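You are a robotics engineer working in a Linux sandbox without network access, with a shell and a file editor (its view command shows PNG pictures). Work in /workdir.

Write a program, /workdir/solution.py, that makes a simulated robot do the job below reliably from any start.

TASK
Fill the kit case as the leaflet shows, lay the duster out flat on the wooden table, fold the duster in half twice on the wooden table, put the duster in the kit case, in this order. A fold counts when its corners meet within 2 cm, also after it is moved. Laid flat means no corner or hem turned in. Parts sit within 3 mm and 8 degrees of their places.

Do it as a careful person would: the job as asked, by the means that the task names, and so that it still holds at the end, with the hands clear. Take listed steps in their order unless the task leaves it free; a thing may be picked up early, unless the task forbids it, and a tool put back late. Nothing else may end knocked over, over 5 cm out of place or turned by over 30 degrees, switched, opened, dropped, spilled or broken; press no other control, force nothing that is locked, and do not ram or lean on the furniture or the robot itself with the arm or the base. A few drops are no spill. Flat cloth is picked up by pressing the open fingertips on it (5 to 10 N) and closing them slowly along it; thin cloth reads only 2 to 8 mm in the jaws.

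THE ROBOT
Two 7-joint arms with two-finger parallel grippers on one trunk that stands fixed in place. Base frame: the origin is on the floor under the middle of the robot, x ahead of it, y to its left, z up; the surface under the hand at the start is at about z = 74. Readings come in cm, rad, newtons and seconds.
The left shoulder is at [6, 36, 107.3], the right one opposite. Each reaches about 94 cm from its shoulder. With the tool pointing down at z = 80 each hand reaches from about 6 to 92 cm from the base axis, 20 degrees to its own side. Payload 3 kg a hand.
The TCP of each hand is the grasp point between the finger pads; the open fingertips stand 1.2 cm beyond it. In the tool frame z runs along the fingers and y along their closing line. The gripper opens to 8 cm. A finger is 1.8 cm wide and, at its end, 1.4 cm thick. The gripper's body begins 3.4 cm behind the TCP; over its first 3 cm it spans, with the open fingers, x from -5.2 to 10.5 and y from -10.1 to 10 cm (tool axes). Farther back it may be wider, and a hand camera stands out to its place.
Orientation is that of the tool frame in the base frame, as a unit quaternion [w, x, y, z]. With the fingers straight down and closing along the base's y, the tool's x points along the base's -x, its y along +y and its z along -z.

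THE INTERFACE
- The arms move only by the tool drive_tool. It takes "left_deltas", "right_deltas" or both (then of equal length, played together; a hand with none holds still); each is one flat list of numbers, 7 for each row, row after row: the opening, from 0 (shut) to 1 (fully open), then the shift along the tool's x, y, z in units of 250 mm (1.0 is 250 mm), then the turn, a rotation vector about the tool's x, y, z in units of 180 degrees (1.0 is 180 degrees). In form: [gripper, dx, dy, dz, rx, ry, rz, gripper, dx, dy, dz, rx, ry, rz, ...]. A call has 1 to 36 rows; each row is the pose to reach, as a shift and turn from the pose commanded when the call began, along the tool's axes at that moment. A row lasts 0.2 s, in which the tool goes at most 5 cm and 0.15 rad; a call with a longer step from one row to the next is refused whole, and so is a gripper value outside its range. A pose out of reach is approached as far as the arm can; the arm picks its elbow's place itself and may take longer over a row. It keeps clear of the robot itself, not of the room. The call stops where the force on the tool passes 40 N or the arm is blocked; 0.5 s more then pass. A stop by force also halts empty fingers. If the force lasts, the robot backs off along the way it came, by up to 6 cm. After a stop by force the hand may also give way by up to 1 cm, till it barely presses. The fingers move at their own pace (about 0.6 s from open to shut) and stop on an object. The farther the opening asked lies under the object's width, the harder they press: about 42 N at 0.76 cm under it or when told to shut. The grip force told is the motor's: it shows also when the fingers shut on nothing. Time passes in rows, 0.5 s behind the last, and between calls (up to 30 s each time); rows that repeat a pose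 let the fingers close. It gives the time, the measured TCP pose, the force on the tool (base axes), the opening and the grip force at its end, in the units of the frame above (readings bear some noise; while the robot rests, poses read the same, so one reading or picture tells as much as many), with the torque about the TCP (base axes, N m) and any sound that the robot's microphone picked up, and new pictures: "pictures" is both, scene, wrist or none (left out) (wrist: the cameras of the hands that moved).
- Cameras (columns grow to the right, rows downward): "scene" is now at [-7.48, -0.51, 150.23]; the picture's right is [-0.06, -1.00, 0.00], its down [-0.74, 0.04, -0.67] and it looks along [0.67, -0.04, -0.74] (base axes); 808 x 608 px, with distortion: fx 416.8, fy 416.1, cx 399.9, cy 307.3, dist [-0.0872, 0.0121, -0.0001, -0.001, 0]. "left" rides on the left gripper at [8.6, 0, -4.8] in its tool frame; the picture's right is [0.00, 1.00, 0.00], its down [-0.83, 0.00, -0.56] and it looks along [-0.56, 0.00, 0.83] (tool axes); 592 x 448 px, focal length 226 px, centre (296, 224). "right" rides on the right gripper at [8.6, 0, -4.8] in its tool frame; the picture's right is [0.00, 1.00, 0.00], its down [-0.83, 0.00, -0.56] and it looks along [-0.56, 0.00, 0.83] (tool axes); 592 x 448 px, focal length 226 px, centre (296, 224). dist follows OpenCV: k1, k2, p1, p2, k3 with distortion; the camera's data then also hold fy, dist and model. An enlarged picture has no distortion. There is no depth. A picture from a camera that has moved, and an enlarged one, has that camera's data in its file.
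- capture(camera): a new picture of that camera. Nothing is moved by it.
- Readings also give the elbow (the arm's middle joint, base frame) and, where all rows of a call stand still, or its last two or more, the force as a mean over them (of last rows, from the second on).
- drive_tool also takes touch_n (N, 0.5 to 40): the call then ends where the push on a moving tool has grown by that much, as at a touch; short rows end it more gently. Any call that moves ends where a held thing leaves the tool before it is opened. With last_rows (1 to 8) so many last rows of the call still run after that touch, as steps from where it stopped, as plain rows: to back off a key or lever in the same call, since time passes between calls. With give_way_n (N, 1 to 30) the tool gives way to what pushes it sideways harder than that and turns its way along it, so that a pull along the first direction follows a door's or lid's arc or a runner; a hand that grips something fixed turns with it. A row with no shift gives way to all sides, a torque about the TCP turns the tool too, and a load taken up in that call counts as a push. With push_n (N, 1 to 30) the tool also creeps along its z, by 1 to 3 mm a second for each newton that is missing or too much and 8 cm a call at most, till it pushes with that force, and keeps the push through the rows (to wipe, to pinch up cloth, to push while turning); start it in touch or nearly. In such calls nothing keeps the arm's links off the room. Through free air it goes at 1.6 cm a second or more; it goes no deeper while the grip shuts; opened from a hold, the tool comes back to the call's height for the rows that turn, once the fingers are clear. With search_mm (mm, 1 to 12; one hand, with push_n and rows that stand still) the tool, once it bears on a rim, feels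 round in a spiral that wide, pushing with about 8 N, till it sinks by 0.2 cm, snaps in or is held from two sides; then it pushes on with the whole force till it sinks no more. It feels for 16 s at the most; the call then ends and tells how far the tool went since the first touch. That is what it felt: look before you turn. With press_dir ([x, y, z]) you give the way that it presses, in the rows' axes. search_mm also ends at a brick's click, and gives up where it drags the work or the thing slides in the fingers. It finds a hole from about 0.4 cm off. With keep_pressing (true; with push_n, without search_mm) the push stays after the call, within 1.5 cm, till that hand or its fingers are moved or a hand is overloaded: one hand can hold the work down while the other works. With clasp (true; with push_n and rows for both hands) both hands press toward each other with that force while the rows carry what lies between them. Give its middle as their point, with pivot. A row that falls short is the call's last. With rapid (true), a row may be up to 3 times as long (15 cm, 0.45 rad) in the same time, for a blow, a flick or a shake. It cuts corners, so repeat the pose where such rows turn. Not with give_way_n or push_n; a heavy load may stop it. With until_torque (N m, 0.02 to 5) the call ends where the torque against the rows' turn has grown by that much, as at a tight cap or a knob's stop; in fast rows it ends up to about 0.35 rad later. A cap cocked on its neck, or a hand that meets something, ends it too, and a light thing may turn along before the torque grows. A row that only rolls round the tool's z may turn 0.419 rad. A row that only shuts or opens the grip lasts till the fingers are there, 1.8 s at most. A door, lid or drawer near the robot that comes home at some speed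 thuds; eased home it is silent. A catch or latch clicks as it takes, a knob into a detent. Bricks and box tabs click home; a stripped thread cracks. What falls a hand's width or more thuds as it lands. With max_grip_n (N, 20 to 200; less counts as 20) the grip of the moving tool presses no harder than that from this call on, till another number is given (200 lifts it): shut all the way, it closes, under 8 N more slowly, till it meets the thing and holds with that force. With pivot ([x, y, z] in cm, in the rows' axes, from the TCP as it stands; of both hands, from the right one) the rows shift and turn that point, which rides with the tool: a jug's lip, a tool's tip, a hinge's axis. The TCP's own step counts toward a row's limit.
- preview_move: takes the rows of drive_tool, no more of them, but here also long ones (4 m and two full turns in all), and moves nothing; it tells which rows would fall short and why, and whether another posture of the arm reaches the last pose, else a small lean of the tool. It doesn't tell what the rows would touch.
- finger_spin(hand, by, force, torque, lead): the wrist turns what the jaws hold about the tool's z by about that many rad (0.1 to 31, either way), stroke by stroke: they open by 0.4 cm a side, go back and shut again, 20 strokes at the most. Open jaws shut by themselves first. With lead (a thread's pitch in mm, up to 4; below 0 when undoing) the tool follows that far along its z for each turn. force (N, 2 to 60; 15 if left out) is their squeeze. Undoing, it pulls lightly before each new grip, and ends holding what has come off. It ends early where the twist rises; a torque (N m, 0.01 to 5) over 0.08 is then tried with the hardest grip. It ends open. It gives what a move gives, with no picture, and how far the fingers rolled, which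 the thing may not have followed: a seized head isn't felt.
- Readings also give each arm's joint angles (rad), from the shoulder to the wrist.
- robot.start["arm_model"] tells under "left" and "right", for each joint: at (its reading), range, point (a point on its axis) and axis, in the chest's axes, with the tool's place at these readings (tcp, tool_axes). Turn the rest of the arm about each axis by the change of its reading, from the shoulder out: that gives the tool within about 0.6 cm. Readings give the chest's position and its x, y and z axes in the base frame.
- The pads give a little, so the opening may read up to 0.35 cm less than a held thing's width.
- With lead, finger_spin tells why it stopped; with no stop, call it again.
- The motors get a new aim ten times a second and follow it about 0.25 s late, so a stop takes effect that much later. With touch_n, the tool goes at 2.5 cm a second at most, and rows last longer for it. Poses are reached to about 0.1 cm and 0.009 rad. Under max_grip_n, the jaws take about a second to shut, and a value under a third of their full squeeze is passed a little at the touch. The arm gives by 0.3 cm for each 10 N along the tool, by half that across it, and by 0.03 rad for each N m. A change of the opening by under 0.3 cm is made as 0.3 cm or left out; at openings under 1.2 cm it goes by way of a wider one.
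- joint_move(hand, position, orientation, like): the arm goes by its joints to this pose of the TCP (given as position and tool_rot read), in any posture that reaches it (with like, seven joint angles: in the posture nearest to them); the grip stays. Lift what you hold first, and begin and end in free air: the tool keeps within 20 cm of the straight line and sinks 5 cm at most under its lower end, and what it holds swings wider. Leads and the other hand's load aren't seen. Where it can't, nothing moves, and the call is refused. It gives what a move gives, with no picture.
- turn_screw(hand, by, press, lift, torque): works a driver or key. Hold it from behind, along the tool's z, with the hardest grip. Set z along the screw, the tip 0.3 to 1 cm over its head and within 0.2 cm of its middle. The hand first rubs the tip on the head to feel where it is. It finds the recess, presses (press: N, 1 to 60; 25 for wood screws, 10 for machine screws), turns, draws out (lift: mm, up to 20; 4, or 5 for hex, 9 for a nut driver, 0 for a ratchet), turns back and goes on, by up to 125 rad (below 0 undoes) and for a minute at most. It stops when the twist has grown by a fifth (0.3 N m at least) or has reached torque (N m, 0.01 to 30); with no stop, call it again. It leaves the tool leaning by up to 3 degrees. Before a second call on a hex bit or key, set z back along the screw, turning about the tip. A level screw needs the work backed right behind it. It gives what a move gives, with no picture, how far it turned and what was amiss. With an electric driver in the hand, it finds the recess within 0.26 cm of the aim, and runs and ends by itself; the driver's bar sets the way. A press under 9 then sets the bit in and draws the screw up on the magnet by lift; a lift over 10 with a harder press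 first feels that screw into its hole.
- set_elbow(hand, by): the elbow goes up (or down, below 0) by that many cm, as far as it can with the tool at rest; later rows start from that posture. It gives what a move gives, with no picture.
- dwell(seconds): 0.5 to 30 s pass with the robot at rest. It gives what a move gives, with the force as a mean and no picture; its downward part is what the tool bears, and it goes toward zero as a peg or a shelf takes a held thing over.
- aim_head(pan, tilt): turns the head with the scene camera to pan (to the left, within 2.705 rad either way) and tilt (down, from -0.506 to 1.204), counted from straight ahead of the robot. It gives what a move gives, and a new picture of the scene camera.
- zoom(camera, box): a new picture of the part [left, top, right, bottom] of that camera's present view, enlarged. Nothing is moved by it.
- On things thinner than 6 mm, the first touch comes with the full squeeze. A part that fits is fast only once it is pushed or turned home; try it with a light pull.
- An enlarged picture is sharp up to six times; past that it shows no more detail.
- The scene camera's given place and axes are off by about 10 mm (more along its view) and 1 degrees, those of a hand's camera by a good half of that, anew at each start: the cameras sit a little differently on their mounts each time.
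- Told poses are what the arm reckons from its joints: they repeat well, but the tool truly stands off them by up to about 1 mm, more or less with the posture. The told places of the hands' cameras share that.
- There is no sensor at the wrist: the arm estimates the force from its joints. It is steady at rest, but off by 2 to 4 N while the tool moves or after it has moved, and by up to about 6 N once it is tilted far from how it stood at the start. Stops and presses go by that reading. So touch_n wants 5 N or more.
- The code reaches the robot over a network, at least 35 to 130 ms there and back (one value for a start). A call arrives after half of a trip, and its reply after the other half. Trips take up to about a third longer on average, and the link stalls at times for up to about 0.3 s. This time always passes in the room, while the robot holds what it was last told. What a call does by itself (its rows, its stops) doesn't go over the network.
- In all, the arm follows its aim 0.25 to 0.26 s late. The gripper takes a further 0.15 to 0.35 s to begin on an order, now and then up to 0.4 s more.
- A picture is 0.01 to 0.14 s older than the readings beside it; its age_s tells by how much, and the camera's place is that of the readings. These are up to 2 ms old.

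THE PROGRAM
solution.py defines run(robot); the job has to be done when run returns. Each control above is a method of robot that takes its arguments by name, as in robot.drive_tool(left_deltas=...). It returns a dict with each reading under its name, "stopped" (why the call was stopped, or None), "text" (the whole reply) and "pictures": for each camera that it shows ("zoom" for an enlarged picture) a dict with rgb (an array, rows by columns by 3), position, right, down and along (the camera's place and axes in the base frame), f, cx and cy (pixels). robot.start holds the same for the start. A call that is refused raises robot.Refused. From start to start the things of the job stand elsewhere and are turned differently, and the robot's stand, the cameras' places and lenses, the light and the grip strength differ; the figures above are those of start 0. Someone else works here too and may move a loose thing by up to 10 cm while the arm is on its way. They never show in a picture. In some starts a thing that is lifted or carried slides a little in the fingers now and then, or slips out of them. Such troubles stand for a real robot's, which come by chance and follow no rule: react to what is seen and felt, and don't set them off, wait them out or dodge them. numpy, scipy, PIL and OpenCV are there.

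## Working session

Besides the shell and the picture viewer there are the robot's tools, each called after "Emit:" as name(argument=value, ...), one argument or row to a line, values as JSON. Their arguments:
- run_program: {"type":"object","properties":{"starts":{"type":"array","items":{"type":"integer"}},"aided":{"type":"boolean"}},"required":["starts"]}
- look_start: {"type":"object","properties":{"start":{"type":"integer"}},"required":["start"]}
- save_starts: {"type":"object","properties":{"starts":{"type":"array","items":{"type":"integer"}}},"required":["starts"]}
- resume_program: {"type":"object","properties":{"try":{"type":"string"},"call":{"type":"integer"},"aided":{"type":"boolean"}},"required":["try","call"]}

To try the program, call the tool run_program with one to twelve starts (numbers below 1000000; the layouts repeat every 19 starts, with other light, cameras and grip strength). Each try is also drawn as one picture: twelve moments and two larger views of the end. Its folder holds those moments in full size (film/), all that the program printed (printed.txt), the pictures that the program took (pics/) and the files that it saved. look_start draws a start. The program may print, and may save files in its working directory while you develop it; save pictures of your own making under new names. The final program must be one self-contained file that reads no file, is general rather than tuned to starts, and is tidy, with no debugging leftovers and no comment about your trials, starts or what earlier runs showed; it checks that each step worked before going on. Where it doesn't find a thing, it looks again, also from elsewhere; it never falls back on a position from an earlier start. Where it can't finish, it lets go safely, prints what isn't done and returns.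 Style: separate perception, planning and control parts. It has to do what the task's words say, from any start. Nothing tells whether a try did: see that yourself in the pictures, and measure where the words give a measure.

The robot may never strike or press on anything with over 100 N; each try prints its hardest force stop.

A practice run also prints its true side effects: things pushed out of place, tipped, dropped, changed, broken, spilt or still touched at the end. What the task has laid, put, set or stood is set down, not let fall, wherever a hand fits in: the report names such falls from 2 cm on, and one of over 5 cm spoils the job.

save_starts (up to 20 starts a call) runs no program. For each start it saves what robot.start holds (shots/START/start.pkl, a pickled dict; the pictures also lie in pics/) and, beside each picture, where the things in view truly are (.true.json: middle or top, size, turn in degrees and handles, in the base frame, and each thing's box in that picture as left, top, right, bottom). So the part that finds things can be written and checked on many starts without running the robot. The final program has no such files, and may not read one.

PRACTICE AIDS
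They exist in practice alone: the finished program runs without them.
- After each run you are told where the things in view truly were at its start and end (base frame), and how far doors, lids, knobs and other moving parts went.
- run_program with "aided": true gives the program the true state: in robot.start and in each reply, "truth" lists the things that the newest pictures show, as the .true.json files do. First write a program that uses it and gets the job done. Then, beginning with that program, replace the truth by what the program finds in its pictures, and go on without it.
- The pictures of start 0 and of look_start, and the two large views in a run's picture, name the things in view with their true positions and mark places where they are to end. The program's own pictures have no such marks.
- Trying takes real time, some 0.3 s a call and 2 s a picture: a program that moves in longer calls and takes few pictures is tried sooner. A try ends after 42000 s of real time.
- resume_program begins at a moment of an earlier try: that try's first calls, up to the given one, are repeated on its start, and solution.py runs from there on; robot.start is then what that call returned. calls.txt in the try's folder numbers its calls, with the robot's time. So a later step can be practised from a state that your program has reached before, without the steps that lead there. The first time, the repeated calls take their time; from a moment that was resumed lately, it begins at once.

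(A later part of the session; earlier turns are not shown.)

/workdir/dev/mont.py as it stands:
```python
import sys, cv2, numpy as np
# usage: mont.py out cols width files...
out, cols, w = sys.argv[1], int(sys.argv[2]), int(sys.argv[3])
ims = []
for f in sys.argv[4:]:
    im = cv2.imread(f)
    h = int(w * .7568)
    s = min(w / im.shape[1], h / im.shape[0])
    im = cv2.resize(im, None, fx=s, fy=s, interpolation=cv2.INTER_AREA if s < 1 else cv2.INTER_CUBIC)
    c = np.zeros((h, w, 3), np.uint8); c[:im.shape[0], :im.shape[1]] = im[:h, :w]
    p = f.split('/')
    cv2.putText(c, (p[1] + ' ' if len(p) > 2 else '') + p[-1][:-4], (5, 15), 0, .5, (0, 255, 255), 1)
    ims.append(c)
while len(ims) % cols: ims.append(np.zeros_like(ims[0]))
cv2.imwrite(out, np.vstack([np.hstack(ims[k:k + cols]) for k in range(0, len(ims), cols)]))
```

```bash
cd /workdir && cat src/h_plan_duster.py src/m_place.py src/p_duster.py
```

```text
PINCH_Z = TABLE_Z + FINGERTIP + 0.2
PINCH_OPENING = 5.0


def pulled_into_reach(hand, pose):
    """The pose, shifted toward the shoulder as far as the arm needs."""
    back = at(unit((SHOULDER[hand] - pose.position)[:2]), 0)
    while arm_stretch(hand, pose) > 69 and dist(pose.position[:2], SHOULDER[hand][:2]) > 40:
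        pose = pose.shifted(back)
    return pose


def leaned_into_reach(hand, pose, most=36):
    """The pose, leaning toward the shoulder as far as the arm needs."""
    axis = np.cross(UP, SHOULDER[hand] - pose.position)
    leans = [pose.turned(axis, lean) for lean in range(0, most + 1, 2)]
    return next((lean for lean in leans if arm_stretch(hand, lean) < 69), leans[-1])


def pinch_site(sheet, table, tip, closing, opening, overlap):
    """The place nearest a tip for open fingers, the outer of which covers `overlap` of cloth."""
    ticks = np.arange(-7, 7.1, 0.15)
    sites = tip.place + np.stack(np.meshgrid(ticks, ticks), -1).reshape(-1, 2)
    inward = heading(closing) * (1 if heading(closing) @ tip.inward > 0 else -1)
    for along, depth in ((opening / 2 + 0.7, 1.0), (0.0, 1.0), (-opening / 2, overlap)):
        sites = sites[sheet.depth(sites + inward * along) > depth]
    sites = sites[table.holds(sites + inward * opening / 2, 0.8) & table.holds(sites - inward * opening / 2, 0.8)]
    return sites[np.linalg.norm(sites - tip.place, axis=1).argmin()] if len(sites) else None


class Pinch:
    """Where open fingertips press on the cloth, and which of them stays put as they close.

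    `still` is 1 or -1 for the finger on that side of the tool's y, and 0 if both move.
    """

    def __init__(self, pose, still=0, opening=PINCH_OPENING):
        self.pose, self.still, self.opening = pose, still, opening
        self.shut = pose.shifted(pose.axes[:, 1] * still * opening / 2)


def pinch_choices(hand, sheet, table, obstacles, tip, wanted, opening=PINCH_OPENING, overlap=1.0):
    """(cost, pinch) of the ways to pinch up a tip, closing near the bearing `wanted` if possible."""
    choices = []
    for change in range(-75, 91, 15):
        site = pinch_site(sheet, table, tip, wanted + change, opening, overlap)
        if site is None:
            continue
        for yaw in (wanted + change - 90, wanted + change + 90):
            for pitch in (0, -10, 12):
                pose = Pose(at(site, PINCH_Z), yaw, pitch)
                pinch = Pinch(pose, np.sign(pose.axes[:2, 1] @ tip.inward), opening)
                if reaches(hand, pose) and min(clearance(obstacles, pose, opening),
                                               clearance(obstacles, pinch.shut, 0)) > 0.6:
                    choices.append((dist(site, tip.place) + abs(change) / 12 + abs(pitch) / 12
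                                    + (wrist_turn(hand, pose) / 120) ** 2, pinch))
                    break
    return sorted(choices, key=lambda choice: choice[0])


class Pair:
    """Two hands that hold the duster between them, and move as one."""

    def __init__(self, poses):
        across = (poses["left"].position - poses["right"].position)[:2]
        self.middle = (poses["left"].position + poses["right"].position)[:2] / 2
        self.span = float(np.linalg.norm(across))
        self.turn = wrap(bearing(across) - 90)
        self.angles = {hand: poses[hand].angles - [self.turn, 0, 0] for hand in HANDS}

    def poses(self, middle, z, span=None, turn=0.0):
        half = heading(90 + turn) * (self.span if span is None else span) / 2
        return {hand: leaned_into_reach(hand, Pose(at(middle + SIDE[hand] * half, z),
                                                   *self.angles[hand] + [turn, 0, 0]))
                for hand in HANDS}

    def swing(self, middle, z, span):
        """Steps that lift the duster and turn it square to the robot."""
        return [self.poses(self.middle + (middle - self.middle) * share, 90 + (z - 90) * share ** 0.7,
                           span, self.turn * (1 - share)) for share in np.linspace(0, 1, 6)]


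def as_paths(steps):
    return {hand: [step[hand] for step in steps] for hand in steps[0]}


def pair_pinches(choices, lane):
    """The cheapest two pinches, one for each hand, with which the duster can be spread."""
    rated = []
    for first, second in ((0, 1), (1, 0)):
        for (a, left), (b, right) in itertools.product(choices["left"][first][:14],
                                                       choices["right"][second][:14]):
            poses = {"left": left.shut, "right": right.shut}
            pair = Pair(poses)
            wound = max(abs(wrist_turn(hand, poses[hand]) - pair.turn
                            + bearing(poses[hand].position - SHOULDER[hand])
                            - bearing(at(lane + [0, SIDE[hand] * pair.span / 2], 0) - SHOULDER[hand]))
                        for hand in HANDS)
            if abs(pair.turn) < 115 and wound < 150:
                rated.append((a + b + (pair.turn / 70) ** 2 + (wound / 120) ** 2, left, right))
    for _, left, right in sorted(rated, key=lambda item: item[0]):
        if all(arms_gap(left.shut.raised_to(z), right.shut.raised_to(z)) > 1.3 for z in (PINCH_Z, 95)):
            return {"left": left, "right": right}
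    return None


def hems(sheet):
    """(cost, tip, tip) of the stretches of the outline that may be hems, likeliest first."""
    ends = [sheet.tip_at(tip.index + way * int(run / OUTLINE_STEP - 3))
            for tip in sheet.tips if tip.crisp for way, run in zip((-1, 1), tip.runs)]
    ends = [end for end in ends if dist(end.place, sheet.tip_near(end.place).place) > 4]
    found = []
    for a, b in itertools.permutations(sheet.tips + ends, 2):
        length, count = dist(a.place, b.place), (b.index - a.index) % len(sheet.outline)
        crisp = a.crisp + b.crisp
        if (DUSTER_SIDE - (14 if crisp else 7) < length < DUSTER_SIDE + 2.5
                and count * OUTLINE_STEP < 1.4 * length):
            blunt = sum(np.clip(tip.angle - 95, 0, 45) + max(75 - tip.angle, 0) / 2 for tip in (a, b))
            found.append((abs(length - DUSTER_SIDE) * (0.5 if crisp else 1) + blunt / 12 - 6 * crisp
                          + sheet.bulge(sheet.stretch(a.index, count)), a, b))
    return sorted(found, key=lambda item: item[0])


def likely_corners(sheet):
    """The tips: first those that stand out like the duster's own corners and lie near the robot."""
    return sorted(sheet.tips, key=lambda tip: max(tip.angle, 90) - 40 * tip.crisp - 4 * np.clip(min(tip.runs), 10, 20)
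                  - 2 * dist(tip.place, sheet.middle) + tip.place[0])


def kite_flank(sheet, head):
    """The point on the side of the trailing end, after the duster was dragged by `head`."""
    spokes = sheet.outline - head.place
    reach = np.linalg.norm(spokes, axis=1)
    aside = np.abs(spokes @ perp(unit(spokes[reach.argmax()])))
    return sheet.tip_at(int(np.where(reach > min(DUSTER_SIDE, reach.max() - 3), aside, -1).argmax()))


def shortfall(sheet):
    """How far the outline falls short of the duster's full spread, at its worst."""
    corners = sheet.quadrilateral()
    rim = np.linspace(corners, np.roll(corners, 1, 0), 20).reshape(-1, 2)
    sides = np.linalg.norm(corners - np.roll(corners, 1, 0), axis=1)
    return float(max(-sheet.depth(rim).min(), (DUSTER_SIDE - sides.min()) * 0.6))


class Workplace:
    """The robot at its table: surveys it, and knows where the hands may go."""
    LOOKOUTS = ((40, -34), (52, -18), (50, -48))
    RACK_VIEWS = {"right": ((-4, 2, 94, 0, 10), (-6, -2, 100, 70, 10), (-6, 3, 100, -80, 10)),
                  "left": ((-12, 20, 104, -30, 0), (-8, 24, 108, -90, 0), (-6, 24, 104, -140, 0))}

    def __init__(self, robot):
        self.arms, self.eyes = Arms(robot), Eyes(robot)
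        self.case = self.table = None

    def park(self, hand):
        """A pose in which a hand is out of the other's way and view."""
        if hand == "left":
            return Pose((34, 42, 112))
        return Pose((28, self.case.middle[1] - 13, 114))

    def find_case(self):
        for x, y in self.LOOKOUTS:
            self.arms.move({"left": self.park("left"), "right": Pose((x, y, 114))})
            case, match = match_rack(self.eyes.look("right"), (x - 5, y - 41), (x + 60, y + 34),
                                     0.25, range(-30, 31, 5))
            if match > 0.7:
                return case
        raise Unfinished("the kit case can't be found")

    def overview(self):
        """Pictures of the whole table from both hands."""
        x, y = self.case.middle
        self.arms.move({"left": Pose((x - 3, y + 45, 116), 0, 5),
                        "right": pulled_into_reach("right", Pose((x, y + 3, 112), 0, 10))})
        return {hand: self.eyes.look(hand) for hand in HANDS}

    def rack_views(self, hand):
        """Traced pictures of the empty rack from several sides."""
        views, other = [], HANDS[1 - HANDS.index(hand)]
        self.arms.move({other: self.park(other)})
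        for x, y, z, yaw, pitch in self.RACK_VIEWS[hand]:
            pose = Pose(self.case.place([ROW_X + x, y], z), yaw, pitch)
            self.arms.move({hand: pulled_into_reach(hand, pose)})
            views.append(self.rack_view(hand, self.eyes.look(hand)))
        return views

    def rack_view(self, hand, picture):
        corners = self.case.rack_corners()
        picture = self.eyes.enlarge(hand, picture, np.vstack([corners + [2, 2, 0], corners - [2, 2, 0]]))
        return picture, trace_rack(picture, self.case)

    def survey(self):
        """Finds the case and the table, and how the cameras sit on the hands."""
        for _ in range(3):
            self.eyes.mount = {hand: np.zeros(6) for hand in HANDS}
            self.case = self.find_case()
            overview = self.overview()
            views = {"right": [self.rack_view("right", overview["right"])] + self.rack_views("right"),
                     "left": self.rack_views("left")}
            views = {hand: [view for view in views[hand] if view[1]] for hand in HANDS}
            if len(views["right"]) < 3 or len(views["left"]) < 2:
                continue
            right, self.case, misfit = calibrate(views["right"], self.case)
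            left, _, other_misfit = calibrate(views["left"], self.case, fixed=True)
            self.eyes.mount = {"left": left, "right": right}
            self.table = Table([overview[hand].remounted(self.eyes.mount[hand]) for hand in HANDS])
            if self.table.found and max(misfit, other_misfit) < 0.04:
                return
        raise Unfinished("the table and the case can't be measured")

    def obstacles(self):
        """What stands on and beside the table once the rack is filled."""
        return (fixtures(self.table) + case_solids(self.case)
                + [Solid.box(self.case.place([ROW_X, 0], TABLE_Z), [3.0, 10.0, 9.3], self.case.yaw)])


class DusterWork:
    """Lays the duster flat, folds it and puts it in the case."""
    HOLDING = 0.08                   # the least opening that shows cloth between the pads
    PUSH = 7.0

    def __init__(self, place):
        self.place, self.arms, self.eyes, self.table = place, place.arms, place.eyes, place.table
        self.obstacles = place.obstacles()
        self.lane = max(place.case.middle[1] + CASE_HALF[1] + 27, 0.0)
        self.seen_at = (place.case.middle[1] + self.table.left) / 2 + 10

    # ---- looking

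    def look(self):
        """The duster's outline, seen by the left hand from right above it."""
        arms, table = self.arms, self.table
        elsewhere = [self.lane - 15, self.lane + 30]
        arms.rise(HANDS, 88)
        for _ in range(5):
            view = pulled_into_reach("left", Pose((table.front + 15, self.seen_at, 116), 0, 20))
            aside = Pose((table.front + 4, min(max(view.position[1] - 42, table.right + 20), -25), 110))
            arms.move({"left": view, "right": aside}, opening=Arms.FULL_OPENING)
            picture = self.eyes.look("left")
            sheet = Sheet(self.plan(picture))
            if not sheet.found:
                if not elsewhere:
                    break
                self.seen_at = elsewhere.pop()
            elif abs(sheet.middle[1] - self.seen_at) > 12:
                self.seen_at = sheet.middle[1]
            else:
                return sheet
        raise Unfinished("the duster can't be found")

    def plan(self, picture, z=TABLE_Z + 0.2):
        table = self.table
        return Plan(picture, (table.front - 5, table.right), (table.back, table.left), z, 0.125)

    # ---- handling

    def holds(self, hand):
        return self.arms.opening[hand] == 0 and self.arms.width(hand) > self.HOLDING

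    def pinch(self, pinches, push=PUSH):
        """Presses the open fingertips on the cloth and closes them; True if all hands hold it."""
        arms, hands = self.arms, list(pinches)
        opening = max(pinch.opening for pinch in pinches.values())
        hover = {hand: [pinch.pose.raised_to(np.clip(arms.pose(hand).position[2], 80, 97)),
                        pinch.pose.raised_to(79)] for hand, pinch in pinches.items()}
        if not (arms.move(hover, opening=opening)
                and arms.move({hand: pinch.pose.shifted(UP * 0.6) for hand, pinch in pinches.items()},
                              step=1.5)):
            return False
        shares = [0.0] * 3 + list(np.linspace(0, 1, self.ROWS + 1)[1:]) + [1.0]
        if not arms.send({hand: [(pinch.pose.toward(pinch.shut, share).raised_to(arms.pose(hand).position[2])
                                  .shifted(pinch.pose.axes[:, 0] * 0.03 * k), opening * (1 - share))
                                 for k, share in enumerate(shares)]
                          for hand, pinch in pinches.items()}, push_n=push, **self.GRIP):
            arms.jaws(hands, 0.0)
        arms.move({hand: arms.pose(hand).shifted(UP) for hand in hands})
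        return all(self.holds(hand) for hand in hands)

    ROWS, GRIP = 5, {}

    def pinch_tips(self, sheet, tips, pinches):
        """Pinches each hand's tip, trying other ways for a hand that comes up empty."""
        arms = self.arms
        if self.pinch(pinches) or any(arms.opening[hand] > 0 for hand in tips):
            return all(self.holds(hand) for hand in tips)
        for change, opening in ((0, 5.5), (50, 5.5)):
            again = {}
            for hand, tip in tips.items():
                yaw = pinches[hand].pose.yaw
                choices = pinch_choices(hand, sheet, self.table, self.obstacles, tip,
                                        yaw + 90 + change, opening)
                choices = [(cost + abs(wrap(pinch.pose.yaw - yaw)) / 40, pinch) for cost, pinch in choices
                           if self.has_room(hand, pinch.shut)]
                if choices and not self.holds(hand):
                    again[hand] = min(choices, key=lambda choice: choice[0])[1]
            if again:
                arms.rise(again, 81, opening=opening)
                self.pinch(again, 8.0)
                pinches.update(again)
        return all(self.holds(hand) for hand in tips)

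    def has_room(self, hand, pose):
        return arms_gap(*(pose if other == hand else self.arms.pose(other) for other in HANDS)) > 2

    def release(self, hands, opening=3.5):
        self.arms.jaws(hands, opening)
        self.arms.rise(hands, 82, step=2.5)

    def smooth_out(self, pinches, shift):
        """Opens the fingers while they press on the cloth, which draws the pinches flat again."""
        arms, rows = self.arms, {}
        for hand, pinch in pinches.items():
            pose = arms.pose(hand)
            way = shift - pose.axes[:, 1] * pinch.still * (pinch.opening / 2 + 0.8 + self.INWARD)
            rows[hand] = [(pose.shifted(way * share), (pinch.opening + 0.3) * share)
                          for share in (0, 0, 0.2, 0.4, 0.6, 0.8, 1.0)]
        arms.send(rows, push_n=4.0)
        arms.rise(pinches, 82, step=2.5)

    CORNER, INWARD = (5.0, 0.4), 0.3

    # ---- laying flat

    def drag_out(self, sheet):
        """Hangs the duster from one corner and draws it along the table; returns that corner."""
        arms, table = self.arms, self.table
        for hand, tip in itertools.product(HANDS, likely_corners(sheet)[:3]):
            choices = pinch_choices(hand, sheet, table, self.obstacles, tip, bearing(tip.inward))
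            if choices:
                break
        else:
            raise Unfinished("the duster lies out of reach")
        if hand == "right":
            arms.move({"left": self.place.park("left")})
        if not self.pinch_tips(sheet, {hand: tip}, {hand: choices[0][1]}):
            return None
        x, yaw = table.front + 16, WRIST_MIDDLE[hand]
        if hand == "right":
            steps = [Pose((x, self.lane - 5, 100), yaw), Pose((x, self.lane + 10, PINCH_Z + 2), yaw)]
        else:
            y = min(self.lane - 16, table.left - 52)
            steps = [Pose((x, y + dy, z), yaw) for dy, z in ((0, 123), (3, 118), (24, 94), (45, PINCH_Z + 1))]
        steps = [leaned_into_reach(hand, step) for step in steps]
        arms.move({hand: [arms.pose(hand).raised_to(90), steps[0]]}, step=3.5)
        arms.move({hand: steps[1:]}, step=2.5)
        head = arms.pose(hand).position[:2] if hand == "left" and self.holds(hand) else None
        self.release([hand])
        self.seen_at = steps[-1].position[1] - 18
        return head

    def spread(self, sheet, a, b, hem):
        """Holds the duster up taut by two tips and draws it down on the table.

        Returns False if the hands can't take these tips.
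        """
        arms, table, tips = self.arms, self.table, (a, b)
        choices = {hand: [pinch_choices(hand, sheet, table, self.obstacles, tip,
                                        bearing(other.place - tip.place if hem else tip.inward),
                                        *(self.CORNER if hem else ()))
                          for tip, other in (tips, tips[::-1])] for hand in HANDS}
        pinches = pair_pinches(choices, np.array([table.front + 18, self.lane]))
        if pinches is None:
            return False
        taken = {hand: min(tips, key=lambda tip: dist(tip.place, pinches[hand].pose.position[:2]))
                 for hand in HANDS}
        if sheet.area > 950:
            if not self.pinch(pinches):
                self.smooth_out(pinches, np.zeros(3))
                return True
        elif not self.pinch_tips(sheet, taken, pinches):
            self.release(HANDS)
            return True
        pair = Pair({hand: arms.pose(hand) for hand in HANDS})
        away = hem and (sheet.middle - pair.middle) @ heading(pair.turn) < 0
        inset = np.clip(abs((pair.middle - a.place) @ perp(unit(b.place - a.place))), 0.6, 4.0)
        touch_z = PINCH_Z + DUSTER_SIDE - inset
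        clear = table.clear_to(self.lane - 19, self.lane + 19)
        first, last = table.front - 4, min(table.front + DUSTER_SIDE + 3, clear - 1.5) - inset
        away = away and all(reaches(hand, pose) and clearance(self.obstacles, pose, 5) > 0.5 for hand, pose
                            in pair.poses((last + 0.6, self.lane), PINCH_Z, pair.span + 6).items())
        if not away:
            first, last = min(clear - 0.5, table.front + 41), table.front + (1.7 if hem else 3) + inset
        hang, way = np.array([table.front + (8 if away else 24), self.lane]), np.sign(last - first)
        arms.move(as_paths(pair.swing(hang, touch_z + 2.5, pair.span)), step=3.5)
        arms.move(pair.poses(hang, touch_z + 2.5, min(pair.span + 12, 44)), step=0.5, touch_n=6)
        span = dist(arms.pose("left").position, arms.pose("right").position) - 0.5
        steps = [pair.poses((x, self.lane), z, span) for x, z in (
            (first, touch_z + 2.5), (first, touch_z + 2), (first + way * 0.5, touch_z),
            *np.linspace((first + way * 3.5, touch_z - 2), (last - way * 0.5, PINCH_Z + 2), 4))]
        steps.append(pair.poses((last - way * 0.3, self.lane), PINCH_Z + 0.3, span - 2 * self.INWARD))
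        arms.move(as_paths(steps), step=2.0)
        if hem:
            self.smooth_out(pinches, np.array([way * 0.6, 0, 0]))
        else:
            self.release(HANDS)
        self.seen_at, self.trailing = self.lane, -way
        return True

    trailing = 0

    def hem_pairs(self, sheet, most):
        """Tips that may end a hem; those that trailed when the duster was last laid lie best."""
        rated = [(cost - self.trailing * ((a.place + b.place) / 2 - sheet.middle)[0] / 8, a, b)
                 for cost, a, b in hems(sheet) if cost < most]
        return [(a, b, True) for _, a, b in sorted(rated, key=lambda item: item[0])]

    def lay_flat(self):
        head, best, idle = None, 0.0, 0
        for _ in range(16):
            sheet = self.look()
            if self.is_flat(sheet):
                return sheet
            best, idle = (sheet.area, 0) if sheet.area > min(best + 50, 950) else (best, idle + 1)
            pairs = self.hem_pairs(sheet, 9)
            if head is not None and sheet.tips:
                tip = sheet.tip_near(head)
                pairs = self.hem_pairs(sheet, -4) + [(tip, kite_flank(sheet, tip), False)]
            elif idle > 2:
                pairs, best = [], 0.0
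            elif idle > 1:
                pairs = pairs[1:] + pairs[:1]
            head = None
            if not any(self.spread(sheet, *pair) for pair in pairs):
                head, self.trailing = self.drag_out(sheet), 0
        raise Unfinished("the duster won't lie flat")

    def is_flat(self, sheet):
        return shortfall(sheet) < 2.0
```

```bash
cd /workdir && cat dev/spy.py dev/work.py dev/r.py dev/r4.py dev/r5.py dev/r6.py dev/r7.py dev/last.sh dev/brief.py dev/tops.py dev/t_replay.py
```

```text
# ---------------------------------------------------------------- development harness
import pickle, os, traceback
LOG = open('log.txt', 'a')
def log(*a):
    print(*a, file=LOG); LOG.flush()
np.set_printoptions(precision=2, suppress=True, linewidth=220)
TRUTH = {}
class Spy:
    def __init__(s, robot):
        s.robot = robot; s.start = robot.start; s.Refused = robot.Refused; s.n = 0; s.time = 0; s.note(robot.start)
    def note(s, rep):
        for t in rep.get('truth') or []:
            TRUTH[t['name'] + ('_top' if 'top' in t else '')] = t
    def __getattr__(s, name):
        def call(**k):
            rep = getattr(s.robot, name)(**k); s.n += 1; s.note(rep); s.time = rep.get('time', s.time)
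            if name == 'drive_tool':
                H = [h for h in HANDS if h + '_deltas' in k]
                opt = {a: b for a, b in k.items() if not a.endswith('_deltas') and a != 'pictures'}
                extra = [l for l in rep['text'].split('\n') if 'short' in l or 'heard' in l or 'sound' in l or 'search' in l or 'first touch' in l]
                log(f"   #{s.n} t={rep['time']} r{len(k[H[0] + '_deltas']) // 7}", opt or '', ' | '.join(
                    f"{h[0]} {np.array(rep[h + '_position'])} a={Pose.read(rep, h).angles.round().astype(int)} F={np.array(rep[h + '_ft_force']).round().astype(int)} w={rep[h + '_gripper_width']} e={aside(rep, h)}" for h in H),
                    ('STOP ' + rep['stopped'][8:110]) if rep['stopped'] else '', *[e[:200] for e in extra])
            elif name in ('set_elbow', 'joint_move'): log(f"   #{s.n} t={rep['time']} {name}", k['hand'], aside(rep, k['hand']), rep['stopped'] or '')
            return rep
        return call
def aside(rep, h):
    n = perp(unit((Pose.read(rep, h).place([0, 0, -20.7]) - SHOULDER[h])[:2])); return round(float((rep[h + '_elbow'] - SHOULDER[h])[:2] @ n))

COUNT = [0]
def show_sheet(work, sheet, plan, tag):
    t = TRUTH.get('duster'); COUNT[0] += 1
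    im = np.clip(plan.rgb[..., ::-1], 0, 255).astype(np.uint8)[::-1, ::-1].copy()
    def px(p): return (int(im.shape[1] - 1 - (p[1] - plan.low[1]) / plan.cell), int(im.shape[0] - 1 - (p[0] - plan.low[0]) / plan.cell))
    if sheet.found:
        for tip in sheet.tips: cv2.circle(im, px(tip.place), 4, (0, 255, 0) if tip.crisp else (0, 255, 255), -1)
    if t:
        for k, p in enumerate(t['own_corners']):
            cv2.circle(im, px(p), 4, (0, 0, 255), 1); cv2.putText(im, str(k), px(p), 0, .5, (0, 0, 255), 1)
    c = px((work.table.front + 21, sheet.middle[1] if sheet.found else work.lane)); R = int(26 / plan.cell)
    work.shown = (im, px, c, R, f'top_{COUNT[0]:02d}_{tag}.jpg'); mark(work)
    log('LOOK', COUNT[0], tag, 't', work.arms.readings['time'], 'call', work.arms.robot.n, 'area', round(sheet.area), 'short', sheet.found and round(shortfall(sheet), 1), t and (t['own_corners'], t['lies_open'], t['top_z']))
def mark(work, *poses):
    im, px, c, R, name = work.shown
    for p in poses: cv2.line(im, px(p.place([0, -2, 0])), px(p.place([0, 2, 0])), (0, 255, 0), 2)
    cv2.imwrite(name, cv2.getRectSubPix(im, (2 * R, 2 * R), (float(c[0]), float(c[1]))))
def keep(name, thing):
    pickle.dump(thing, open(name + '.pkl', 'wb'))
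def raw(p): return dict(rgb=np.clip(p.rgb, 0, 255).astype(np.uint8), position=p.position, axes=p.axes, f=p.f, centre=p.centre)
class Logged(DusterWork):
    tag = 'x'
    def plan(s, picture, *a):
        s.last_picture = picture; s.last_plan = super().plan(picture, *a); return s.last_plan
    def look(s):
        sheet = super().look(); show_sheet(s, sheet, s.last_plan, s.tag)
        keep(f'look{COUNT[0]:02d}', dict(picture=raw(s.last_picture), truth=TRUTH.get('duster'), table=vars(s.table), tag=s.tag))
        log('  hems', [(round(float(c), 1), a.place.round(1).tolist(), b.place.round(1).tolist()) for c, a, b in hems(sheet)[:3]])
        return sheet
    def pinch(s, pinches, *a, **k):
        mark(s, *[p.pose for p in pinches.values()]); ok = super().pinch(pinches, *a, **k)
        log('PINCH', s.tag, a, {h: s.arms.width(h) for h in pinches}); return ok
    def drag_out(s, sheet):
        s.tag = 'drag'; return super().drag_out(sheet)
    def spread(s, sheet, a, b, hem):
        s.tag = 'hem' if hem else 'aq'; return super().spread(sheet, a, b, hem)

def mismatch():
    c = np.array(TRUTH['duster']['own_corners'])[:, :2]
    return np.array([[dist(a, b) for b in c] for a in c])[np.triu_indices(4, 1)].round(1)
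def variant_rng(robot):
    return np.random.default_rng(int(robot.start['pictures']['scene']['rgb'][::37, ::41].astype(int).sum()))
class Lab:
    """Helpers for experiments resumed from an earlier run."""
    def __init__(s, robot):
        s.robot = Spy(robot); s.arms = Arms(s.robot); s.n = 0
    def corners(s):
        s.robot.capture(camera='scene'); return np.array(TRUTH['duster']['own_corners'])
    def save(s, rgb, tag):
        s.n += 1; cv2.imwrite(f'top_{s.n:02d}_{tag}.jpg', cv2.resize(np.ascontiguousarray(rgb[..., ::-1]), (400, 300), interpolation=cv2.INTER_AREA))
    def snap(s, h, tag, box=(186, 200, 406, 366)):
        s.save(s.robot.zoom(camera=h, box=list(box))['pictures']['zoom']['rgb'], tag)
    def scene(s, point, tag, half=18, cam='scene'):
        pic = Picture.read(s.robot.capture(camera=cam)['pictures'][cam]); c = pic.project(point); r = half * pic.f / dist(pic.position, point)
        box = [int(v) for v in (max(c[0] - r * 1.33, 0), max(c[1] - r, 0), min(c[0] + r * 1.33, pic.size[0]), min(c[1] + r, pic.size[1]))]
        s.snap(cam, tag, box)
    def top(s, tag, xy, h='left'):
        a = s.arms; a.rise(HANDS, 88); o = HANDS[1 - HANDS.index(h)]
        a.move({o: Pose((40, SIDE[o] * 35, 108)), h: Pose((xy[0] - 2, xy[1], 106), 0, 25)}, opening=8)
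        plan = Plan(Picture.read(s.robot.capture(camera=h)['pictures'][h]), (xy[0] - 16.5, xy[1] - 22), (xy[0] + 16.5, xy[1] + 22), 74.3, .11)
        im = np.uint8(np.clip(plan.rgb, 0, 255))[::-1, ::-1].copy()
        for p in TRUTH['duster']['own_corners']: cv2.circle(im, (int(im.shape[1] - 1 - (p[1] - plan.low[1]) / .11), int(im.shape[0] - 1 - (p[0] - plan.low[0]) / .11)), 3, (255, 0, 0), 1)
        s.save(im, tag); log('TOP', tag, TRUTH['duster']['own_corners'], mismatch(), TRUTH['duster']['top_z']); return Sheet(plan)
    def grasp(s, poses, opening, still=0, push=7, rows=6, tag='', snaps=True):
        a = s.arms; H = list(poses); still = still if isinstance(still, dict) else {h: still for h in H}
        a.move({h: [p.raised_to(max(a.pose(h).position[2], 82)), p.raised_to(79)] for h, p in poses.items()}, opening=opening)
        a.move({h: p.shifted(UP * .6) for h, p in poses.items()}, step=1.5)
        a.hold_still(H, 4, push_n=push); z = [a.pose(h).position[2] for h in H]
        for part, (lo, hi) in enumerate(((0, .5), (.5, 1))):
            if snaps: s.snap(H[-1], f'{tag}{part}')
            a.send({h: [(p.shifted(p.axes[:, 1] * still[h] * opening / 2 * sh).raised_to(a.pose(h).position[2]), opening * (1 - sh)) for sh in list(np.linspace(lo, hi, rows // 2 + 1)[1:]) + [hi]] for h, p in poses.items()}, push_n=push)
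        a.jaws(H, 0.0)
        if snaps: s.snap(H[-1], tag + 'shut')
        a.move({h: a.pose(h).shifted(UP) for h in H})
        log('GRASP', tag, z, [a.width(h) for h in H])
    def drop(s, H, opening=3.5):
        s.arms.jaws(H, opening); s.arms.rise(H, 82, step=2.5)
def mismatch():
    c = np.array(TRUTH['duster']['own_corners'])[:, :2]
    return np.array([[dist(a, b) for b in c] for a in c])[np.triu_indices(4, 1)].round(1)
def run(robot):
    lab = Lab(robot)
    try: experiment(lab, lab.arms)
    except Exception: log(traceback.format_exc()); print('crashed')
def experiment(L, a):
    a.move({'left': Pose((36, 44, 110))})
    corner, out = np.array([63.0, 9.6]), heading(-47)
    p = Pose(at(corner - out * 3.0, PINCH_Z - .1), bearing(out) + 180); L.grasp({'right': p}, 8, 0, 7, tag='stack')
    T = np.array([55.7, -29.0]); d = heading(-135)
    a.move({'right': p.shifted(at(-out * 3, 10))}, step=1.5); L.scene(np.array([55, 17, 80.]), 'half', 16)
    a.move({'right': p.shifted(at(-out * 15, 23))}, step=1.5); L.scene(a.pose('right').position - UP * 10, 'hang', 16)
    def P(s, z): return Pose(at(T + d * s, z), 45)
    a.move({'right': [Pose((58, -5, 103), 90), P(-11, 101)]}, step=2); L.scene(at(T, 84), 'over', 18); log('HANG', L.corners().tolist())
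    a.move({'right': [P(-11, 97.5), P(-10, 95), P(-7, 93), P(0, 86)]}, step=1.2); L.scene(at(T, 78), 'mid', 16)
    a.move({'right': [P(9.3, 76.3)]}, step=1.2); L.scene(at(T, 78), 'down', 16)
    L.drop(['right'], 5); L.top('tray', T, 'right')
def experiment(L, a):
    C = L.corners()[:, :2]; Q = C  # 0 near right, 1 far right, 2 far left, 3 near left
    mids = {'right': (C[0] + C[1]) / 2, 'left': (C[2] + C[3]) / 2}; u = unit(mids['left'] - mids['right']); v = -perp(u)
    L.grasp({h: Pose(at(mids[h] - SIDE[h] * u * 1.3 + v * .7, PINCH_Z), bearing(v) - SIDE[h] * 90) for h in HANDS}, 5.5, 0, 7, tag='f1', snaps=False)
    pair = Pair({h: a.pose(h) for h in HANDS}); tz = PINCH_Z + 14.3; tau = -40; d = -heading(tau); c = np.array([40 + 18.5, 10.])
    steps = [pair.poses(pair.middle, tz - 3, turn=pair.turn), pair.poses(pair.middle, tz + 1.5, turn=pair.turn)] + [pair.poses(c + d * s, z, turn=tau) for s, z in ((-11, tz + 1.5), (-10.5, tz), (-7.5, tz - 2), (7, PINCH_Z + .3))]
    log(a.move(as_paths(steps), step=1.8))
    a.jaws(HANDS, 3.0); a.move({h: a.pose(h).shifted(at(d * 4.5, .2)) for h in HANDS}, step=1); a.rise(HANDS, 82)
    s = L.top('fold1', c); log(s.quadrilateral())
    L.scene(at(c - d * 8, 74.3), 'edge', 6, 'left')
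    rep = L.robot.preview_move(left_deltas=[1, 0, 0, .1, 0, 0, 0, 1, -.5, -1.5, .1, 0, 0, 0, 1, -3.5, -1.5, .1, 0, 0, 0], right_deltas=[1, 0, 0, 0, 0, 0, 0, 1, -.8, .8, 0, 0, 0, 0, 1, -.8, .8, 0, 0, 0, 0]); log(rep)
    rep = L.robot.preview_move(left_deltas=[1, 0, 0, .1, 0, 0, 0]); log(rep)
def experiment(L, a):
    Q = np.array([[52.12, -7.48], [75.41, 17.41], [62.29, 28.24], [41.13, 2.81]])
    crease, hem = (Q[2] + Q[3]) / 2, (Q[0] + Q[1]) / 2; v = unit(hem - crease)
    A = Pose(at(crease + v * .8, PINCH_Z), bearing(v), -10); B = Pose(at(hem - v * .1, PINCH_Z + .1), bearing(-v), -15)
    a.move({'left': A.raised_to(90)}); a.move({'right': B.raised_to(90)})
    L.grasp({'left': A, 'right': B}, 7, 0, 7, tag='f2')
    pair = Pair({h: a.pose(h) for h in HANDS}); tz = PINCH_Z + 13.6; log(pair.turn, pair.span)
    log(a.move(pair.poses(pair.middle, 82, turn=pair.turn), step=1.5)); L.snap('right', 'up', (96, 100, 496, 400))
    log(a.move(pair.poses(pair.middle, tz + 2, turn=pair.turn), step=1.5)); L.snap('right', 'hang', (96, 100, 496, 400)); log('HANG', L.corners().tolist())
    c = np.array([40 + 17, 8.]); tau = 0; d = heading(tau)
    steps = [pair.poses(c + d * s, z, turn=tau) for s, z in ((-11, tz + 2), (-10.5, tz), (-7.5, tz - 2), (7, PINCH_Z + .6))]
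    log(a.move(as_paths(steps[:1]), step=1.8)); L.scene(at(c - d * 11, 82), 'turned', 16)
    log(a.move(as_paths(steps[1:]), step=1.8))
    a.jaws(HANDS, 3.0); a.move({h: a.pose(h).shifted(at(d * 4.5, .2)) for h in HANDS}, step=1); a.rise(HANDS, 82)
    L.top('fold2', c)
def experiment(L, a):
    for way, s, endz, turnin, op in ((-1, 2.5, 75.4, 0, 8), (1, 2.0, 75.4, 25, 7), (-1, 2.0, 76.0, 0, 7)):
        C = L.corners()[:, :2]; m = C.mean(0); two = C[np.argsort(-way * C[:, 0])[:2]]; two = two[np.argsort(-two[:, 1])]
        P = {}
        for h, c in zip(HANDS, two):
            inward = unit(m - c); P[h] = Pose(at(c + inward * s, PINCH_Z - .2), bearing(inward) + (180 if way > 0 else 0))
        L.grasp(P, op, 0, 6, tag='g', snaps=False)
        pair = Pair({h: a.pose(h) for h in HANDS}); tz = PINCH_Z + 31.5; lane = 5.0
        first, last = (40 + 41, 40 + 4) if way < 0 else (36, 40 + 35)
        hang = np.array([40 + (8 if way > 0 else 24), lane])
        a.move(as_paths(pair.swing(hang, tz + 2.5, pair.span)), step=3.5)
        a.move(pair.poses(hang, tz + 2.5, pair.span + 8), step=0.5, touch_n=6)
        span = dist(a.pose('left').position, a.pose('right').position); log('span', pair.span, span); span = min(span - .5, pair.span + .3)
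        for h in HANDS: pair.angles[h][0] -= SIDE[h] * turnin
        steps = [pair.poses((x, lane), z, span) for x, z in ((first, tz + 2.5), (first, tz + 2), (first + way * .5, tz), *np.linspace((first + way * 3.5, tz - 2), (last - way * 1.5, PINCH_Z + 1.5), 4), (last, endz))]
        a.move(as_paths(steps), step=2); L.snap('right', 'down')
        a.jaws(HANDS, 7, 4); L.snap('right', 'open'); a.rise(HANDS, 82, step=2.5)
        a.move({'left': Pose((55, lane, 116), 0, 20), 'right': Pose((44, -36, 110))}, opening=8)
        plan = Plan(Picture.read(L.robot.capture(camera='left')['pictures']['left']), (39, lane - 26), (78, lane + 26), 74.2, .125); sh = Sheet(plan)
        L.save(np.uint8(plan.rgb)[::-1, ::-1], 'flat'); log('FLAT', round(sh.area), round(shortfall(sh), 2), TRUTH['duster']['own_corners'], mismatch(), TRUTH['duster']['top_z'])
#!/bin/bash
# montage and log of the newest run: last.sh cols width
cd /workdir; d=$(ls -d runs/* | tail -1); echo $d; grep -vE "^   #" $d/log.txt | cut -c1-230; grep -E "STOP|short" $d/log.txt | cut -c1-260 | head; python3 dev/mont.py v/a.png ${1:-4} ${2:-300} $d/top_*.jpg
import sys,glob,re
run=sys.argv[1]
for d in sorted(glob.glob(f'runs/{run}_*'),key=lambda d:int(d.split('start')[1].split('_')[0])):
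    out=[]
    for l in open(d+'/log.txt'):
        if l.startswith('LOOK'):
            m=re.search(r'area (\d+) short (\S+)',l); out.append(f"[{m[1]}"+(f"/{m[2]}" if int(m[1])>950 else '')+"]")
        elif l.startswith('PINCH'):
            w=re.findall(r"'(l|r)\w+': ([\d.]+)",l); out.append(l.split()[1][0]+':'+','.join(a+b.lstrip('0') for a,b in w))
        elif l.startswith('LAY'):
            m=re.search(r'\((\S+), \S+\) (\d+) (\w)\w+ (\w)',l); out.append(f"<{m[1]} {m[2]} {m[3]}{m[4]}>" if 'True (' in l else '')
        elif 'STOP' in l and 'touch_n' not in l: out.append('!'+l.split('STOP')[1].split(':')[1][:45].strip()+'!')
        elif l.split() and l.split()[0] in ('FOLD1','FOLD2','TWO','SCOOP','UNDONE'): out.append('\n    '+l.strip())
    print(d.split('start')[1],' '.join(o for o in out if o))
import sys, glob, cv2, numpy as np
# usage: tops.py run-prefix scale first last [starts...]
run, sc, a, b = sys.argv[1], float(sys.argv[2]), int(sys.argv[3]), int(sys.argv[4])
dirs = sorted(glob.glob(f'runs/{run}_*'), key=lambda d: int(''.join(ch for ch in d.split('start')[1].split('_')[0] if ch.isdigit())))
if len(sys.argv) > 5: dirs = [d for d in dirs if d.split('start')[1] in sys.argv[5:]]
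rows = []
for d in dirs:
    r = []
    for f in sorted(glob.glob(d + '/top_*.*g'))[a:b]:
        im = cv2.resize(cv2.imread(f), None, fx=sc, fy=sc, interpolation=cv2.INTER_AREA)
        cv2.putText(im, d.split('start')[1] + ' ' + f.split('top_')[1][:-4], (3, 12), 0, .42, (255, 255, 255), 1)
        r.append(im)
    if r:
        H = max(i.shape[0] for i in r)
        rows.append(np.hstack([np.pad(i, ((0, H - i.shape[0]), (0, 2), (0, 0))) for i in r]))
W = max(r.shape[1] for r in rows)
out = np.vstack([np.pad(r, ((0, 2), (0, W - r.shape[1]), (0, 0))) for r in rows])
cv2.imwrite('v/a.png', out); print(out.shape)
import pickle, glob, time, sys
exec(''.join(open(f).read() for f in sorted(glob.glob('src/*.py'))))
np.set_printoptions(precision=1, suppress=True, linewidth=200)
def load(f):
    D = pickle.load(open(f, 'rb')); T = Table.__new__(Table); vars(T).update(D['table']); p = D['picture']
    pic = Picture(np.float32(p['rgb']), p['position'], p['axes'], p['f'], p['centre'])
    return D, T, pic, Sheet(Plan(pic, (T.front - 5, T.right), (T.back, T.left), 74.2, .125))
if __name__ == '__main__':
  for f in sorted(glob.glob('runs/008_start[035]/look0[3-6].pkl')):
    D, T, pic, s = load(f); H = hems(s); t0 = time.time(); out = None
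    if H:
        _, a, b = H[0]
        ch = {h: [pinch_choices(h, s, T, fixtures(T), t, bearing(b.place - a.place)) for t in (a, b)] for h in HANDS}
        pp = pair_pinches(ch, np.array([T.front + 18, 5]))
        out = pp and [(p.shut.position[:2], p.pose.angles[:2]) for p in pp.values()] + [round(arms_gap(pp['left'].shut, pp['right'].shut), 1)]
    print(f[9:], round(s.area), round(shortfall(s), 1), out, round(time.time() - t0, 1))
```

```bash
cd /workdir && ls runs/017_start6/ runs/017_start6/pics | tail -40; grep -v "^   #" runs/017_start6/log.txt | cut -c1-250; python3 dev/mont.py v/a.png 4 400 runs/017_start6/top_*.jpg
```

```text
runs/017_start6/:
calls.txt
film
film.png
log.txt
pics
printed.txt
solution.py
top_01_f20.jpg
top_02_f21.jpg
top_03_f2shut.jpg
top_04_up.jpg
top_05_hang.jpg
top_06_turned.jpg
top_07_fold2.jpg

runs/017_start6/pics:
167_zoom.json
167_zoom.png
169_zoom.json
169_zoom.png
173_zoom.json
173_zoom.png
176_zoom.json
176_zoom.png
178_zoom.json
178_zoom.png
179_scene.json
179_scene.png
181_scene.json
181_scene.png
182_zoom.json
182_zoom.png
190_left.json
190_left.png
GRASP f2 [np.float64(75.54), np.float64(75.53)] [0.38, 0.32]
48.1502275497713 15.183313208914583
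True
True
HANG [[64.4, 5.9, 76.6], [62.0, 5.3, 76.9], [64.7, 5.8, 76.4], [64.6, 7.7, 74.1]]
True
True
TOP fold2 [[50.9, 1.2, 74.4], [51.4, 2.8, 75.1], [52.1, 0.7, 74.1], [51.4, 2.6, 74.1]] [1.7 1.3 1.5 2.2 0.2 2. ] 77.5
```

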